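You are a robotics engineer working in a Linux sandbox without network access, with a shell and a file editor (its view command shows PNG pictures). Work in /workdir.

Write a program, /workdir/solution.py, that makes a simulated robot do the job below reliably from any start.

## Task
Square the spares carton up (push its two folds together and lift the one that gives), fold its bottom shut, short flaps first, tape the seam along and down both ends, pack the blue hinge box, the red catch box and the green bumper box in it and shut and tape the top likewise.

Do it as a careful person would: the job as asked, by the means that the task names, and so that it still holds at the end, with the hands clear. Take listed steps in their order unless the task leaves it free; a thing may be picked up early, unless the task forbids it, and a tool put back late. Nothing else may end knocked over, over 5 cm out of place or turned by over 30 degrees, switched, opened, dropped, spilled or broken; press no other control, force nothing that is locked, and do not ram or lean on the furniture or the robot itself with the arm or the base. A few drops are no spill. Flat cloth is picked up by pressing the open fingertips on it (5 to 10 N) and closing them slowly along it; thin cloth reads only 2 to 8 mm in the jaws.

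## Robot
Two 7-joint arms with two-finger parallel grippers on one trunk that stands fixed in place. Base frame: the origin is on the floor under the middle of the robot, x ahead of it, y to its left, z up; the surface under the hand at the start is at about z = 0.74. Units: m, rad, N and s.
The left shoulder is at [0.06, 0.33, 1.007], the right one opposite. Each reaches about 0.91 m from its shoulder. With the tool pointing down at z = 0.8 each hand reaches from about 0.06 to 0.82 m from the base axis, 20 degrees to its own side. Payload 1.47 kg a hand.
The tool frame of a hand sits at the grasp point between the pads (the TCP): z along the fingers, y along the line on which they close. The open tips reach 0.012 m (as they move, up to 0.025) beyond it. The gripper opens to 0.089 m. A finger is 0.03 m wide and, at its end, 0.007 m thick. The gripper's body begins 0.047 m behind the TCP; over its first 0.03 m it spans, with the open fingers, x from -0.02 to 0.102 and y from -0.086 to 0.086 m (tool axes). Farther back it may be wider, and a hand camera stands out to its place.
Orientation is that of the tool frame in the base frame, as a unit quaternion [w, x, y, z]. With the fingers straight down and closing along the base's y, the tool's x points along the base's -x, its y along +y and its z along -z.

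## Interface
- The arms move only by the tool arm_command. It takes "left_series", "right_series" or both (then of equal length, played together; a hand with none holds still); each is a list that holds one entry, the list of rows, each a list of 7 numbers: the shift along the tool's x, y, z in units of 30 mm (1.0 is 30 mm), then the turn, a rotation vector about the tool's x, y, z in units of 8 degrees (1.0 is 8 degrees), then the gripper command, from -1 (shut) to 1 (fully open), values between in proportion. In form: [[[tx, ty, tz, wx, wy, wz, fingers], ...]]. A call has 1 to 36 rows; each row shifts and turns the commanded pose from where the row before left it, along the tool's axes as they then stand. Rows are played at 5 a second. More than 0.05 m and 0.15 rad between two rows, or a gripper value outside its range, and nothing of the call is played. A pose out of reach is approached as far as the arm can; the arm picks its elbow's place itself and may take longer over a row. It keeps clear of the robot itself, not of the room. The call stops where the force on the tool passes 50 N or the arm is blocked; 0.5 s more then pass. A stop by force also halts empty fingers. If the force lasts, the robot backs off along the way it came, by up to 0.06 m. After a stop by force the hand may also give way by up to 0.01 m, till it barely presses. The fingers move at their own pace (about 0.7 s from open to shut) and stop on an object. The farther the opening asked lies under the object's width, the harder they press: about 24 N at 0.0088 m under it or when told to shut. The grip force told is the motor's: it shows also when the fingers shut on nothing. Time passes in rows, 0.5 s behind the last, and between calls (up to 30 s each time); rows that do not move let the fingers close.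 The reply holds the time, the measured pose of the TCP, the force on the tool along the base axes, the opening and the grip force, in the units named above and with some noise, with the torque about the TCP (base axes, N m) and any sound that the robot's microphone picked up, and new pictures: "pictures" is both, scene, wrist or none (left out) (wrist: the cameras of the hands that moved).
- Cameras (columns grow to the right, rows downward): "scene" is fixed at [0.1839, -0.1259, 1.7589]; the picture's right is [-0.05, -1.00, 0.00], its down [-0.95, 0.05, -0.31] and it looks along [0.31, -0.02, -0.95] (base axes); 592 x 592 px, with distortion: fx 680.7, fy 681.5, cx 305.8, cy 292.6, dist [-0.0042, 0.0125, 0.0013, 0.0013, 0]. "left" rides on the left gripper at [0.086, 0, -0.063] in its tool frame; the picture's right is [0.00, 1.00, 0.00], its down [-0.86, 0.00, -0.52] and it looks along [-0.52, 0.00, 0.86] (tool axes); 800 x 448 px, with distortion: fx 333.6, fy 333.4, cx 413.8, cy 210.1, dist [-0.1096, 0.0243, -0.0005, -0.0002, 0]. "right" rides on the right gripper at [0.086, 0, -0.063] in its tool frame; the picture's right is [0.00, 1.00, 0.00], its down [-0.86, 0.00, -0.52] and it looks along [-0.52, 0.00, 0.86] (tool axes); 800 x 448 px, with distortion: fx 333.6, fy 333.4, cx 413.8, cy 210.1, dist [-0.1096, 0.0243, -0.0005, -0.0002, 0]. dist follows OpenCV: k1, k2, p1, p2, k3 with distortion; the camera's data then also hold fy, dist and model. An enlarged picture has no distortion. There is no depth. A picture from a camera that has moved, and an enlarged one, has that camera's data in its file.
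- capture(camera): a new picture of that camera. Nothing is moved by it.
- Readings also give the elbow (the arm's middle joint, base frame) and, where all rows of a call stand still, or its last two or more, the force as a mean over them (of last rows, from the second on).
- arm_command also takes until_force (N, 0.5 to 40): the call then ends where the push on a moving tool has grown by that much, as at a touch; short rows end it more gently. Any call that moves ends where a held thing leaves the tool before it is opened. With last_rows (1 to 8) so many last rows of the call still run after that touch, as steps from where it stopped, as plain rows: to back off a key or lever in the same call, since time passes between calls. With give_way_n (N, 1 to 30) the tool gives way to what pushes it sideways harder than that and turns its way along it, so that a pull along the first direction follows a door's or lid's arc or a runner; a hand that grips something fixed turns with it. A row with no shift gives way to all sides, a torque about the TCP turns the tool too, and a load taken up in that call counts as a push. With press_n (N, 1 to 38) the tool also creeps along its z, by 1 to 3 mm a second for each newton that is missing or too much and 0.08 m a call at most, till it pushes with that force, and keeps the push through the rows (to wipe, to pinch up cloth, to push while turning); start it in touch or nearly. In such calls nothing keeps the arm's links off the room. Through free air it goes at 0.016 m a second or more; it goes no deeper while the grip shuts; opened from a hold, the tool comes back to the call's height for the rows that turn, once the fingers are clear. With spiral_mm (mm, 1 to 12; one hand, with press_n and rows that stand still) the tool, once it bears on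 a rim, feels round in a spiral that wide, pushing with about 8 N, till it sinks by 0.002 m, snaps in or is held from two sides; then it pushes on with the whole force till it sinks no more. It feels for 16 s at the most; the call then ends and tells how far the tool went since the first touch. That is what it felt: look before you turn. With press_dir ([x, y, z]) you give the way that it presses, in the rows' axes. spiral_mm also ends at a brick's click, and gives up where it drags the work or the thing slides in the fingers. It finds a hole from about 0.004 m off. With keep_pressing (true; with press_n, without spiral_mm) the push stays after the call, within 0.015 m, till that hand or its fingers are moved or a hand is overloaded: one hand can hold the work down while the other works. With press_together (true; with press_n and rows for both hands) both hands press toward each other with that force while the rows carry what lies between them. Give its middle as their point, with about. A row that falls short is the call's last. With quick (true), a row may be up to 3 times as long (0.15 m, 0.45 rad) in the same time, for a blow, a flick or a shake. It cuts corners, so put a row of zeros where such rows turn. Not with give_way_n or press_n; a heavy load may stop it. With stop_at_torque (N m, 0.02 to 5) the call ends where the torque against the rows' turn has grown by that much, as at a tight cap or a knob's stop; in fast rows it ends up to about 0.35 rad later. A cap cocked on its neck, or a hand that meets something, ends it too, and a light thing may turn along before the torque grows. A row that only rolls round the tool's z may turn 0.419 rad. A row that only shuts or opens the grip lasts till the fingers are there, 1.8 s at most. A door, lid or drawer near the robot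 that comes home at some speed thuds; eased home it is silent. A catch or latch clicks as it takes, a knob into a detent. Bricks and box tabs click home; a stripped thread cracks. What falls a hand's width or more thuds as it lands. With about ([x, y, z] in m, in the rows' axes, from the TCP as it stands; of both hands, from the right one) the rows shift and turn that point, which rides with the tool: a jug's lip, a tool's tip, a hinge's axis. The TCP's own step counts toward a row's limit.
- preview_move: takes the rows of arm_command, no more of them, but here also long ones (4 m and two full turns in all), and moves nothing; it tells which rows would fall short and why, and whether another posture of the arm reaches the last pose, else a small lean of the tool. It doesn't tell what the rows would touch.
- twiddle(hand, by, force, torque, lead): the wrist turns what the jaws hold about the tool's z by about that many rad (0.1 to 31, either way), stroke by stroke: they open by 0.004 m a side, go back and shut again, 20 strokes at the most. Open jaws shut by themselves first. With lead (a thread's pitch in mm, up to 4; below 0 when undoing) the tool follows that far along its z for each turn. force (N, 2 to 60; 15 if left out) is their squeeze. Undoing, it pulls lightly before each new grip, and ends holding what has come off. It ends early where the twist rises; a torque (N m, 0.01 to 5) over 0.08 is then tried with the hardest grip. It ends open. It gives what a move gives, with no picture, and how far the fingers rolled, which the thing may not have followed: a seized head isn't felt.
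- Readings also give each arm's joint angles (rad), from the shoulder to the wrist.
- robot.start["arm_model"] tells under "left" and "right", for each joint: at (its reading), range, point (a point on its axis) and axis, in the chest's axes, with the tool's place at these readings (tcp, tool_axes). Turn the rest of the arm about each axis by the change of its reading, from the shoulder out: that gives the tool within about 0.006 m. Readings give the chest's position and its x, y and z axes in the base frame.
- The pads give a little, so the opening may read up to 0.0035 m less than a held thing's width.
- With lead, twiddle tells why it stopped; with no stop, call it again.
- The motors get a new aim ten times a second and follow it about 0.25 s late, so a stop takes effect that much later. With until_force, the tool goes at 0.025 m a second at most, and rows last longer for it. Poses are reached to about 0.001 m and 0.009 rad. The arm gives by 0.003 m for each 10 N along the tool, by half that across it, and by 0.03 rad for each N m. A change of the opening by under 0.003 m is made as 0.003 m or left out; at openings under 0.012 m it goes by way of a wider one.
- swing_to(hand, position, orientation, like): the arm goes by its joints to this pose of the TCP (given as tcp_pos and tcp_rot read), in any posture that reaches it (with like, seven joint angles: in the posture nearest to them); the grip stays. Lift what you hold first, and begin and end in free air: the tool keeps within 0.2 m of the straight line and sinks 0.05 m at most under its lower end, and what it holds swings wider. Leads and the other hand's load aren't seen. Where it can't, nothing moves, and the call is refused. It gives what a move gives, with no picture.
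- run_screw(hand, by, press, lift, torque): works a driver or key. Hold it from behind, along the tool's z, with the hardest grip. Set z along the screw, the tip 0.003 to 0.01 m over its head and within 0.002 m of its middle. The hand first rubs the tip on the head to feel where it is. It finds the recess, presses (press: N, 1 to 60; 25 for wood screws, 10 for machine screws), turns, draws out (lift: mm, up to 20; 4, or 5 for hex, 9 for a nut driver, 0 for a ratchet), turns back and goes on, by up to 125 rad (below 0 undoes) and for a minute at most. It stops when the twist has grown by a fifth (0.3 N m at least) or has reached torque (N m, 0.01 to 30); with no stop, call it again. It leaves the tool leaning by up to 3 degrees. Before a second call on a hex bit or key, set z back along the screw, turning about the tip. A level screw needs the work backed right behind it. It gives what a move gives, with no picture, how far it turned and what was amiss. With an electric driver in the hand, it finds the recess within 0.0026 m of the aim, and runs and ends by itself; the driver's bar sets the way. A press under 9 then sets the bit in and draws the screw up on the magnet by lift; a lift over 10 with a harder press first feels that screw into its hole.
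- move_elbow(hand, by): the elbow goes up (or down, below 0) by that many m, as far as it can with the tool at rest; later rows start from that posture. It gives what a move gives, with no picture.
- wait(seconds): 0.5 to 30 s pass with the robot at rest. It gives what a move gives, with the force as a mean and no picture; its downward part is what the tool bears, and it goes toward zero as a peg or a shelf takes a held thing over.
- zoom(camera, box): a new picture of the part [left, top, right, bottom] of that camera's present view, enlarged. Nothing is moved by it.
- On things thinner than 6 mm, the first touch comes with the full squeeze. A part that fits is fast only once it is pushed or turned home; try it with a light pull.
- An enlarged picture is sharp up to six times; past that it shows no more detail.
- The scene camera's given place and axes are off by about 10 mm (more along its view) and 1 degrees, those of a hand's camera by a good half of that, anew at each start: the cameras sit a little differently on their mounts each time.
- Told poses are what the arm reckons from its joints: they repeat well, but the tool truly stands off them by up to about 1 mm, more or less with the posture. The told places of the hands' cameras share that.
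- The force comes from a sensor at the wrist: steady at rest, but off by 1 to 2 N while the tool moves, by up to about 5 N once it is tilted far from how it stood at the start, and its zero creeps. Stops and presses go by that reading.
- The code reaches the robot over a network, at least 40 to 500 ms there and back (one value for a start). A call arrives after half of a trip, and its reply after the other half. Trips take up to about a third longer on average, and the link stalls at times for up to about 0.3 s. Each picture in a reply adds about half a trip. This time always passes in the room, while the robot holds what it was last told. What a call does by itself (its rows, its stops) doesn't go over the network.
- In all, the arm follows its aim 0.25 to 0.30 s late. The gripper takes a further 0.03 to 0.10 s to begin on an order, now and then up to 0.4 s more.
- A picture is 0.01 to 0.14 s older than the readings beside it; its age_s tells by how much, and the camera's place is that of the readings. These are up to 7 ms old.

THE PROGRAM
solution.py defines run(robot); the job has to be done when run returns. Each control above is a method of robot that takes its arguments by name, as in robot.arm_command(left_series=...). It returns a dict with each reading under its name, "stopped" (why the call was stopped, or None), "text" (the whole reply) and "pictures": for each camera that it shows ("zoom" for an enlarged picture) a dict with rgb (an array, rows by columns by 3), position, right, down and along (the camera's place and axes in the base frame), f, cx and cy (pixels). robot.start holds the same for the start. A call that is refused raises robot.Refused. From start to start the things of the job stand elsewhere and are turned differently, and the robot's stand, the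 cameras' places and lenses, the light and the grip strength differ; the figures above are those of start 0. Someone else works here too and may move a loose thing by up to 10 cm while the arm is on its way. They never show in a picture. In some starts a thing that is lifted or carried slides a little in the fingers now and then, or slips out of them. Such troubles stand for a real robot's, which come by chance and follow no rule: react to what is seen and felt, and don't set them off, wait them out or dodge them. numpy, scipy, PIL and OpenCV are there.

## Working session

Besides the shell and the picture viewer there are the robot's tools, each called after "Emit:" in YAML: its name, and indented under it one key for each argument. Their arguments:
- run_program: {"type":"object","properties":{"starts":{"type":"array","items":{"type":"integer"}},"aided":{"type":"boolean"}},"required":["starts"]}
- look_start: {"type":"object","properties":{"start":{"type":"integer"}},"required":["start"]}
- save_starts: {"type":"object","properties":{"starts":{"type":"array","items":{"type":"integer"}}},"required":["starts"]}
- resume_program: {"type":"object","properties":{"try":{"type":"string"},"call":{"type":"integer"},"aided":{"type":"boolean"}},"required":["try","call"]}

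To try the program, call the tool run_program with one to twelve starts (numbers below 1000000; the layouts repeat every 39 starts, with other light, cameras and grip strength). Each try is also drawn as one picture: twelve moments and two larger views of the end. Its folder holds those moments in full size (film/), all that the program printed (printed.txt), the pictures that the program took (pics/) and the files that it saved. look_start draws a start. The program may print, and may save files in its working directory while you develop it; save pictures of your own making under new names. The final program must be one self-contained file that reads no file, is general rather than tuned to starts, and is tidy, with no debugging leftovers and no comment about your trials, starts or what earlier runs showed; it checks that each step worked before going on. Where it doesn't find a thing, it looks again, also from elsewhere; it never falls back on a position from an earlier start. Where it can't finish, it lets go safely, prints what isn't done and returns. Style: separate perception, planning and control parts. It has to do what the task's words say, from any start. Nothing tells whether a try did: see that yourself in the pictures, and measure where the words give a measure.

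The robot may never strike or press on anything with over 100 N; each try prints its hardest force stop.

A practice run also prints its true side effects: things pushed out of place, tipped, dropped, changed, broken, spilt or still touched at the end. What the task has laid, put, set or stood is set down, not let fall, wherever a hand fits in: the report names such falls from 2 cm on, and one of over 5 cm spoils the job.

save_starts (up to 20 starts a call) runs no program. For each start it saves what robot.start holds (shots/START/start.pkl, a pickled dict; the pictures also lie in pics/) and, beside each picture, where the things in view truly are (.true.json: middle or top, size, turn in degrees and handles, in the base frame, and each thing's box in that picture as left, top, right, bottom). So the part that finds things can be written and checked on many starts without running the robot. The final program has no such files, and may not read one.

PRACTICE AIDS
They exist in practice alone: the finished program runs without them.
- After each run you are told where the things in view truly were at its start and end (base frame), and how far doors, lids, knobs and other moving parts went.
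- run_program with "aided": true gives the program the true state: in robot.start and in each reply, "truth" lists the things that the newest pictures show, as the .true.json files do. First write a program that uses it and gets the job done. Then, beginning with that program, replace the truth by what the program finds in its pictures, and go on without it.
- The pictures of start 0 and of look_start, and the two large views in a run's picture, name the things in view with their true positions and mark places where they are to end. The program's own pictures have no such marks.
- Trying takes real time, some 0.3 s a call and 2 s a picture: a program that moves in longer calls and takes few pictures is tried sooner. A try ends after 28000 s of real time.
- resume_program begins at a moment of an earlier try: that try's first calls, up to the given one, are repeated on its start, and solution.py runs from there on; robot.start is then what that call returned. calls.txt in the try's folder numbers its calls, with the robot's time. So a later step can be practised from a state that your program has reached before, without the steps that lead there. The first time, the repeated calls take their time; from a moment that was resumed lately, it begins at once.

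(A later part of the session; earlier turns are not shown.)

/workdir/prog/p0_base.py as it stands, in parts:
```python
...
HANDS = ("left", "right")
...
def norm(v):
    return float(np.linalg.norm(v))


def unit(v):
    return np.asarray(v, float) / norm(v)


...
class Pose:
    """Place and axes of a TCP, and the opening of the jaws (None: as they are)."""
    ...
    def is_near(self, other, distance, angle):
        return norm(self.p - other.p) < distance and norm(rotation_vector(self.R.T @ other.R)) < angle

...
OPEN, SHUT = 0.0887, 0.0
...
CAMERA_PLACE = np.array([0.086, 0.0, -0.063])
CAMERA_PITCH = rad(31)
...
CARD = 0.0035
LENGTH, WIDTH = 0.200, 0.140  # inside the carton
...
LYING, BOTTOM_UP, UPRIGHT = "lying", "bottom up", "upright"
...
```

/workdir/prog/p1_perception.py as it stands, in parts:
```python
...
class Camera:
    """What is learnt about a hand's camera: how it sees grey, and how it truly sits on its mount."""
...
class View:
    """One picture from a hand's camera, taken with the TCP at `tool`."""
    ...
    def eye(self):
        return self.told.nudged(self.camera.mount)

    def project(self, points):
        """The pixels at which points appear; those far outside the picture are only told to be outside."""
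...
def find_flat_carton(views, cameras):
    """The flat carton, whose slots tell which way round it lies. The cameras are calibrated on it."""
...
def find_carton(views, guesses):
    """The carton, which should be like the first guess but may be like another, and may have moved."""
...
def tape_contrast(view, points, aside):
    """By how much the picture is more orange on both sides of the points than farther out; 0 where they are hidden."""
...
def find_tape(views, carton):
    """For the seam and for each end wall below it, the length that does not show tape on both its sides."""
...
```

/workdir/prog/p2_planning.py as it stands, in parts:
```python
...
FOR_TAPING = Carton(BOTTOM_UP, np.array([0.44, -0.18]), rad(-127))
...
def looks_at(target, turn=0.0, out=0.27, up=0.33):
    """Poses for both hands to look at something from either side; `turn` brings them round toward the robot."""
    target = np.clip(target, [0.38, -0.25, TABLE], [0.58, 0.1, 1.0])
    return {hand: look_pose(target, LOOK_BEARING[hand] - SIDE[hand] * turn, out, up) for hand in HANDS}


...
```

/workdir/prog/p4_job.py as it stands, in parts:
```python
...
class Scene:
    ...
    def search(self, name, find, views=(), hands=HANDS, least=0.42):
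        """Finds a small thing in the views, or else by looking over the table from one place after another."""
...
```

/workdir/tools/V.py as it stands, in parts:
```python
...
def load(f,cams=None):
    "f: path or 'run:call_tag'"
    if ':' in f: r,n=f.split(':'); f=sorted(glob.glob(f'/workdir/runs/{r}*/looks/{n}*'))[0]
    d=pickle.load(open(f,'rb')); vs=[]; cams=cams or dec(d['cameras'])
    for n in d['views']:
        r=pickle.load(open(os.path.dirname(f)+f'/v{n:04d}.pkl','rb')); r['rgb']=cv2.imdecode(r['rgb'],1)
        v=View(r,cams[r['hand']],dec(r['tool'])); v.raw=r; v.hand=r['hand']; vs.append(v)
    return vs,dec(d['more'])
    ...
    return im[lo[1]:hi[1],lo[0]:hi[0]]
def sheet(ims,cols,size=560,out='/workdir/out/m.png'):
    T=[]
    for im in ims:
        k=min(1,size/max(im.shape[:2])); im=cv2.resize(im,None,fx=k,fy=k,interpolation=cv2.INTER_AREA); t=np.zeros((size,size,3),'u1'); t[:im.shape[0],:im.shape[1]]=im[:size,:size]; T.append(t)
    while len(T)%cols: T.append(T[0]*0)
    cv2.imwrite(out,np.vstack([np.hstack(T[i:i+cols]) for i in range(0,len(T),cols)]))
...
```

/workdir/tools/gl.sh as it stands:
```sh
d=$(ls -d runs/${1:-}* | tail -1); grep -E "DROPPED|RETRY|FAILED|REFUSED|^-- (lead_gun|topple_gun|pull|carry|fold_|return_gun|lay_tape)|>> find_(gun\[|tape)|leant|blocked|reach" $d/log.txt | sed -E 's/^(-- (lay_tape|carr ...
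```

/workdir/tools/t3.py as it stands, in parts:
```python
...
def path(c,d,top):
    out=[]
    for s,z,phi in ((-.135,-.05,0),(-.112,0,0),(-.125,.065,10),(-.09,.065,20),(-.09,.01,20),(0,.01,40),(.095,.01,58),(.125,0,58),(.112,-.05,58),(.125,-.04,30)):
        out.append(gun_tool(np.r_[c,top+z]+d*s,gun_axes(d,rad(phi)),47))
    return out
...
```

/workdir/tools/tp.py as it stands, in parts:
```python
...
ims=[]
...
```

```bash
cd /workdir && sh tools/gl.sh "" 60
```

```text
DROPPED gun (0.64, -0.47) 30 -90
-- return_gun @205
  >> find_gun[2] gun (0.6419,-0.4722,0.8270) h23.8 handle up s=0.88 ERR (-1.1,-0.2) h-0.2 
  >> find_gun[1] gun (0.6456,-0.4715,0.8270) h24.6 handle up s=0.91 ERR (2.6,0.5) h0.6 
-- carry @218
  >> find_gun[1] gun (0.6452,-0.4714,0.8270) h24.7 handle up s=0.88 ERR (2.2,0.6) h0.7 
-- lead_gun right 0.033 @236
  >> find_gun[1] gun (0.6458,-0.4801) h9.1 s=0.96 ERR (-1.2,-0.1) h0.1 
  >> find_gun[1] gun (0.6461,-0.4801) h9.4 s=0.94 ERR (-0.9,-0.1) h0.4 
-- lead_gun right 0.022 @253
  >> find_gun[1] gun (0.5789,-0.4834) h25.9 s=0.94 ERR (-0.1,-0.4) h-0.1 
  >> find_gun[1] gun (0.5792,-0.4832) h26.2 s=0.93 ERR (0.2,-0.2) h0.2 
  >> find_gun[1] gun (0.5791,-0.4840) h26.0 s=0.93 ERR (0.1,-1.0) h0.0 
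DROPPED gun (0.64, -0.47) 10 -90
-- return_gun @285
  >> find_gun[2] gun (0.6439,-0.4716,0.8270) h4.7 handle up s=0.84 ERR (-0.1,0.4) h-0.3 
  >> find_gun[1] gun (0.6475,-0.4723,0.8270) h5.4 handle up s=0.87 ERR (3.5,-0.3) h0.4 
-- lead_gun right 0.053 @294
  >> find_gun[1] gun (0.6194,-0.4981) h-11.5 s=0.96 ERR (-0.6,-1.1) h0.5 
  >> find_gun[1] gun (0.6194,-0.4980) h-11.7 s=0.94 ERR (-0.6,-1.0) h0.3 
-- lead_gun right 0.022 @313
  >> find_gun[1] gun (0.5786,-0.4817) h25.5 s=0.83 ERR (-0.4,-0.7) h-0.5 
  >> find_gun[1] gun (0.5786,-0.4815) h26.2 s=0.93 ERR (-0.4,-0.5) h0.2 
  >> find_gun[1] gun (0.5792,-0.4826) h26.2 s=0.93 ERR (0.2,-1.6) h0.2 
DROPPED gun (0.66, -0.48) 40 -88
-- return_gun @346
  >> find_gun[2] gun (0.5463,-0.5357,0.7890) h-0.8 roller up s=0.74 ERR (-0.7,-0.7) h0.2 
  >> find_gun[1] gun (0.5460,-0.5320,0.7860) h0.1 roller down s=0.66 ERR (-1.0,3.0) h1.1 roller up
  >> find_gun[1] gun (0.5460,-0.5323,0.7860) h-0.1 roller down s=0.66 ERR (-1.0,2.7) h0.9 roller up
-- lead_gun right 0.053 @360
  >> find_gun[1] gun (0.5410,-0.5019) h10.0 upside down s=0.73 ERR (-7.0,-0.9) h0.0 
  >> find_gun[1] gun (0.5426,-0.5014) h9.9 upside down s=0.69 ERR (-5.4,-0.4) h-0.1 
-- lead_gun right 0.022 @377
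  >> find_gun[1] gun (0.6312,-0.4610) h-2.5 upside down s=0.24 ERR (55.2,19.0) h177.5 
  >> find_gun[1] gun (0.5764,-0.4787) h-178.6 upside down s=0.84 ERR (0.4,1.3) h1.4 
  >> find_gun[1] gun (0.5804,-0.4805) h-179.7 upside down s=0.77 ERR (4.4,-0.5) h0.3 
-- lead_gun right 0.022 @396
  >> find_gun[1] gun (0.5637,-0.4798) h1.6 s=0.20 ERR (-39.3,1.2) h1.6 
  >> find_gun[1] gun (0.6027,-0.4803) h0.9 s=0.84 ERR (-0.3,0.7) h0.9 
  >> find_gun[1] gun (0.6022,-0.4817) h0.5 s=0.94 ERR (-0.8,-0.7) h0.5 
-- lead_gun right 0.022 @415
  >> find_gun[1] gun (0.5797,-0.4828) h25.7 s=0.91 ERR (-0.3,0.2) h-0.3 
  >> find_gun[1] gun (0.5800,-0.4828) h26.2 s=0.93 ERR (0.0,0.2) h0.2 
```

```bash
cd /workdir && cp -r prog prog_ctx13c; cat tools/sm.sh; cat tools/tp.py; ls runs/094_start210 runs/094_start210/pics | head -30; tail -5 runs/094_start210/calls.txt | cut -c1-200; cat tools/mk.py
```

```text
# sm.sh run : tape lengths (mm down each end) per try + table edges + parking places
cd /workdir; python3 tools/tp.py $1 | awk '{print $2, gsub(/#/,"",$(NF-1))*2+2, gsub(/#/,"",$NF)*2+2}' | paste - - | paste - -
# tape extents from the find_tape looks of a run: mm down each end, and a sheet
exec(open('/workdir/tools/V.py').read())
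ims=[]
for run in sys.argv[1:]:
  for f in sorted(glob.glob(f'/workdir/runs/{run}*/looks/*find_tape*')):
    vs,m=load(f); carton=m['args'][0]; o=[]
    for outward in (-carton.along, carton.along):
        d=np.arange(0.004,0.1,0.002); pts=carton.top+outward*(LENGTH/2+CARD)-np.outer(d,Z)
        v=max(vs,key=lambda v:unit(v.eye.p-pts[0])@outward)
        c=tape_contrast(v,pts,carton.across); o.append(''.join('#' if x>.07 else '.' for x in c))
        # rectified wall
        a,b=np.meshgrid(np.arange(-.08,.08,.0007),np.arange(-.005,.11,.0007))
        P=carton.top+outward*(LENGTH/2+CARD)+a[...,None]*carton.across-b[...,None]*Z
        px=v.project(P).astype('f4'); ims.append(cv2.remap(v.raw['rgb'][...,::-1].copy(),px[...,0],px[...,1],cv2.INTER_CUBIC))
    a,b=np.meshgrid(np.arange(-.11,.11,.00096),np.arange(-.08,.08,.00096)); P=carton.top+a[...,None]*carton.along+b[...,None]*carton.across
    v=vs[1]; px=v.project(P).astype('f4'); ims.append(cv2.remap(v.raw['rgb'][...,::-1].copy(),px[...,0],px[...,1],cv2.INTER_CUBIC))
    print(run,carton.stance,*o)
sheet([(255*(i/255.)**.75).astype('u1') for i in ims],6,232)
runs/094_start210:
calls.txt
film
film.png
joints.txt
log.txt
looks
pics
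printed.txt
solution.py
states

runs/094_start210/pics:
000_left.json
000_left.png
000_right.json
000_right.png
000_scene.json
000_scene.png
007_left.json
007_left.png
008_right.json
008_right.png
011_left.json
011_left.png
012_right.json
012_right.png
014_left.json
014_left.png
016_right.json
390 1006.8 s capture
391 1007.3 s capture
392 1012.4 s arm_command
393 1012.7 s capture
394 1017.6 s arm_command
#!/usr/bin/env python3
"""mk.py final | mk.py [-t] [-s TRY:CALL] [-f first] [-l last] [-x exp.py]"""
import sys,argparse,base64,glob,os,py_compile
os.chdir('/workdir')
src=''.join(open(f).read() for f in sorted(glob.glob('prog/p[0-9]*.py')))
if sys.argv[1:]!=['final']:
    a=argparse.ArgumentParser(); a.add_argument('-r',type=int,default=6); a.add_argument('-s'); a.add_argument('-f',type=int,default=0); a.add_argument('-l',type=int,default=99); a.add_argument('-x'); a=a.parse_args()
    st=None
    if a.s:
        t,n=a.s.split(':'); st=base64.b64encode(open(glob.glob(f'runs/{t}*/states/{int(n):04d}.pkl')[0],'rb').read()).decode()
    src+=f"\nDEV={dict(retries=a.r,state=st,first=a.f,last=a.l)!r}\n"+open('prog/dev.py').read()+(open(a.x).read() if a.x else '')
open('solution.py','w').write(src); py_compile.compile('solution.py',doraise=True); print('built',len(src.split('\n')))
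```

```bash
cd /workdir && cat runs/094_start210/pics/011_left.json | head -c 700; echo; ls runs/094_start210/pics/*.png | wc -l; ls runs/094_start210/film; head -3 runs/094_start210/joints.txt | cut -c1-200; cat runs/094_start210/printed.txt | head; ls runs/079_start120/pics/*.png | xargs -n1 basename | tr '\n' ' '; grep -c . runs/094_start210/calls.txt
```

```text
{"position": [0.625, 0.0704, 1.0768], "right": [0.9662, -0.258, 0.0002], "down": [-0.1999, -0.7478, 0.6332], "along": [-0.1631, -0.6118, -0.774], "f": 333.6, "cx": 413.8, "cy": 210.1, "fy": 333.4, "dist": [-0.1096, 0.0243, -0.0005, -0.0002, 0], "model": "radial", "age_s": 0.037}
66
00_0s.png
01_28s.png
02_106s.png
03_134s.png
04_173s.png
05_218s.png
06_311s.png
07_398s.png
08_505s.png
09_635s.png
10_871s.png
11_1018s.png
1 (0.09,-0.18,0.23,1.99,-0.17,0.82,0.41)(0.06,0.32,1.30) (1.89,-0.67,-1.50,1.78,-0.67,1.45,-2.64)(0.16,-0.48,1.24)
2 (0.09,-0.18,0.23,1.99,-0.17,0.82,0.41)(0.06,0.32,1.30) (1.89,-0.67,-1.50,1.78,-0.67,1.45,-2.64)(0.16,-0.48,1.24)
3 (0.09,-0.18,0.23,1.99,-0.17,0.82,0.41)(0.06,0.32,1.30) (0.00,-0.26,-0.00,2.08,-0.01,0.78,0.01)(0.04,-0.33,1.30)
finished @394
000_left.png 000_right.png 000_scene.png 007_left.png 008_right.png 011_left.png 012_right.png 014_left.png 015_right.png 021_left.png 025_left.png 037_left.png 053_left.png 054_right.png 059_left.png 063_left.png 074_left.png 101_left.png 102_right.png 118_left.png 119_right.png 134_left.png 135_right.png 145_left.png 146_right.png 165_right.png 169_right.png 173_right.png 176_right.png 181_right.png 189_right.png 198_right.png 217_right.png 227_right.png 230_left.png 231_right.png 234_right.png 248_left.png 249_right.png 264_left.png 265_right.png 278_left.png 279_right.png 288_left.png 289_right.png 293_left.png 297_left.png 308_left.png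 312_left.png 315_left.png 326_left.png 336_left.png 339_left.png 351_left.png 361_left.png 362_right.png 382_right.png 385_right.png 389_right.png 392_right.png 395_right.png 403_right.png 411_right.png 430_right.png 439_right.png 442_left.png 443_right.png 446_right.png 394
```

```bash
cd /workdir && cat > tools/judge.py <<'EOF'
# judge.py run [startregex]: from the saved pictures of final-build tries: tape lengths, sheet with tape + inside picture
exec(open('/workdir/tools/V.py').read())
import json
from multiprocessing import Pool
CR=np.column_stack([[0,1,0],[-cos(CAMERA_PITCH),0,-sin(CAMERA_PITCH)],[-sin(CAMERA_PITCH),0,cos(CAMERA_PITCH)]])
def one(d):
    cams={h:Camera() for h in HANDS}
    fs=[f for f in sorted(glob.glob(d+'/pics/*.json'),key=lambda f:int(os.path.basename(f).split('_')[0])) if re.search(r'/(?!000)\d+_(left|right).json',f)]
    def tool(f):
        j=json.load(open(f)); R=np.column_stack([j['right'],j['down'],j['along']])@CR.T
        return Pose(np.array(j['position'])-R@CAMERA_PLACE,R,OPEN)
    def view(f):
        j=json.load(open(f)); j['rgb']=cv2.imread(f[:-4]+'png')[...,::-1].copy()
        v=View(j,cams['left' if 'left' in f[-10:] else 'right'],tool(f)); v.raw=j; return v
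    find_flat_carton([view(f) for f in fs[:6]],list(cams.values()))
    rows,out=[],[]
    for i,f in enumerate(fs):
        for stance in (BOTTOM_UP,UPRIGHT):
            g=replace(FOR_TAPING,stance=stance,flaps=np.r_[np.full(4,pi/2),np.zeros(4) if stance==BOTTOM_UP else np.full(4,pi/2)])
            p=looks_at(g.middle,rad(55),.27,.3)['right']; t=tool(f)
            if 'right' in f[-10:] and t.is_near(p,.07,.1) and abs(t.p[2]-p.p[2])<.02:
                vs=[view(x) for x in fs[i-2:i+1]]; c,s=find_carton(vs[:2],[g]); ims=[]; o=[]
                for outward in (-c.along,c.along):
                    dd=np.arange(0.004,0.1,0.002); pts=c.top+outward*(LENGTH/2+CARD)-np.outer(dd,Z)
                    v=max(vs,key=lambda v:unit(v.eye.p-pts[0])@outward); o.append(int((tape_contrast(v,pts,c.across)>.07).sum()*2+2))
                    a,b=np.meshgrid(np.arange(-.08,.08,.0007),np.arange(-.005,.11,.0007))
                    px=v.project(c.top+outward*(LENGTH/2+CARD)+a[...,None]*c.across-b[...,None]*Z).astype('f4'); ims.append(cv2.remap(v.raw['rgb'][...,::-1].copy(),px[...,0],px[...,1],cv2.INTER_CUBIC))
                a,b=np.meshgrid(np.arange(-.11,.11,.00096),np.arange(-.08,.08,.00096)); px=vs[1].project(c.top+a[...,None]*c.along+b[...,None]*c.across).astype('f4')
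                ims.append(cv2.remap(vs[1].raw['rgb'][...,::-1].copy(),px[...,0],px[...,1],cv2.INTER_CUBIC))
                out.append(f"{stance}@{os.path.basename(f)[:3]} s={s:.2f} down {o} bare {[round(x*1000) for x in find_tape(vs,c)]}"); rows.append((stance,ims))
    ins=[f for f in fs if 'left' in f[-10:] and norm(tool(f).p[:2]-FOR_TAPING.xy)<.08 and .9<tool(f).p[2]<1.0 and tool(f).R[2,2]<-.9]
    blank=np.zeros((160,229,3),'u1'); row=[]
    for st in (BOTTOM_UP,UPRIGHT): row+=([r[1] for r in rows if r[0]==st] or [[blank]*3])[-1]
    im=cv2.resize(cv2.imread(ins[-1][:-4]+'png')[:,130:700],(229,170),interpolation=cv2.INTER_AREA) if ins else blank.copy()
    cv2.putText(im,d.split('start')[1],(3,16),0,.6,(0,255,255),2); row.insert(3,im)
    calls=open(d+'/calls.txt').read().strip().split('\n')[-1].split()
    return f"{os.path.basename(d)} {calls[0]} calls {calls[1]} s | {open(d+'/printed.txt').read().strip()[-150:]}\n      "+' | '.join(out),row
ds=[d for d in sorted(glob.glob(f'/workdir/runs/{sys.argv[1]}_*')) if re.search(sys.argv[2] if sys.argv[2:] else '',d.split('start')[1])]
T=[]
with Pool(4) as P:
    for txt,row in P.map(one,ds):
        print(txt); T.append(np.hstack([cv2.resize((255*(i/255.)**.75).astype('u1'),(200,144),interpolation=cv2.INTER_AREA) for i in row]))
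cv2.imwrite('/workdir/out/m.png',np.vstack(T))
EOF
time python3 tools/judge.py 094; sh tools/sm.sh 094; nproc
```

```text
094_start204 573 calls 1336.3 s | retry @376 a hand lost what it held | seal>pick_gun>move
retry @423 a hand lost what it held | seal>tape>travel
finished @573
      bottom up@267 s=0.71 down [64, 64] bare [0, 0, 0] | upright@625 s=0.68 down [98, 98] bare [0, 0, 0]
094_start205 389 calls 964.6 s | finished @389
      bottom up@220 s=0.69 down [64, 64] bare [0, 0, 0] | upright@435 s=0.67 down [98, 98] bare [0, 0, 0]
094_start206 428 calls 1009.2 s | finished @428
      bottom up@247 s=0.74 down [64, 60] bare [0, 0, 0] | upright@475 s=0.73 down [98, 98] bare [0, 0, 0]
094_start207 997 calls 1940.3 s |  tape gun was nowhere to be seen | seal>return_gun>see_gun>search
FAILED Failure('the tape gun was nowhere to be seen') seal>return_gun>see_gun>search
      
094_start208 427 calls 1026.7 s | finished @427
      bottom up@264 s=0.70 down [64, 62] bare [0, 0, 0] | upright@474 s=0.74 down [98, 98] bare [0, 0, 0]
094_start209 429 calls 987.0 s | finished @429
      bottom up@250 s=0.70 down [64, 62] bare [0, 0, 0] | upright@475 s=0.70 down [98, 98] bare [0, 0, 0]
094_start210 394 calls 1017.6 s | finished @394
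      bottom up@227 s=0.67 down [64, 60] bare [0, 0, 0] | upright@441 s=0.70 down [98, 98] bare [0, 0, 0]
094_start224 464 calls 1186.5 s | finished @464
      bottom up@293 s=0.72 down [62, 62] bare [0, 0, 0] | upright@506 s=0.69 down [98, 98] bare [0, 0, 0]
bottom 64 64	upright 98 98	bottom 64 64	upright 98 98
bottom 64 60	upright 98 98	bottom 64 62	upright 98 98
bottom 64 62	upright 98 98	bottom 64 60	upright 98 98
bottom 62 62	upright 98 98	
2
real	1m39.752s
user	2m52.885s
sys	0m14.137s
```

View /workdir/out/m.png

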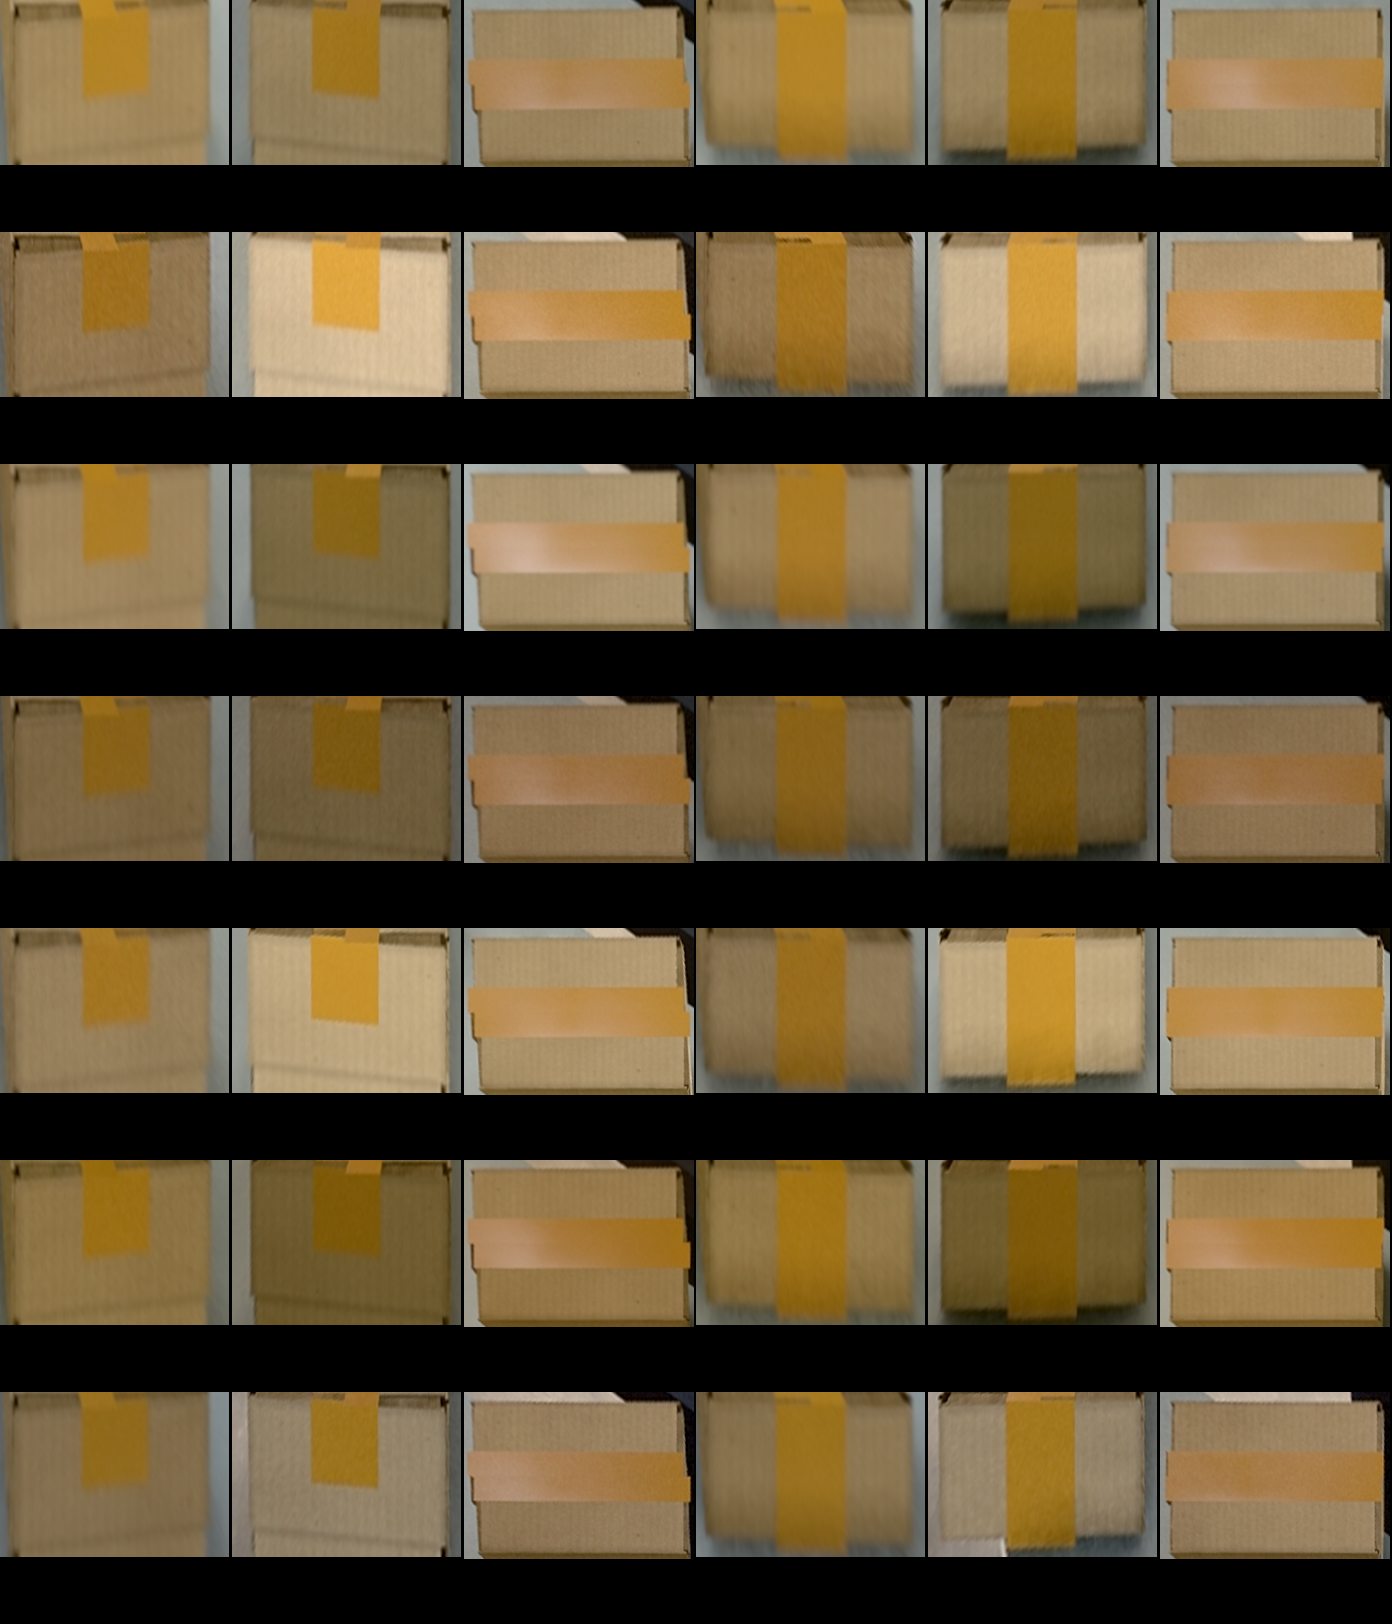

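```bash
cd /workdir; python3 tools/mk.py -r 6
```

```text
built 2477
```

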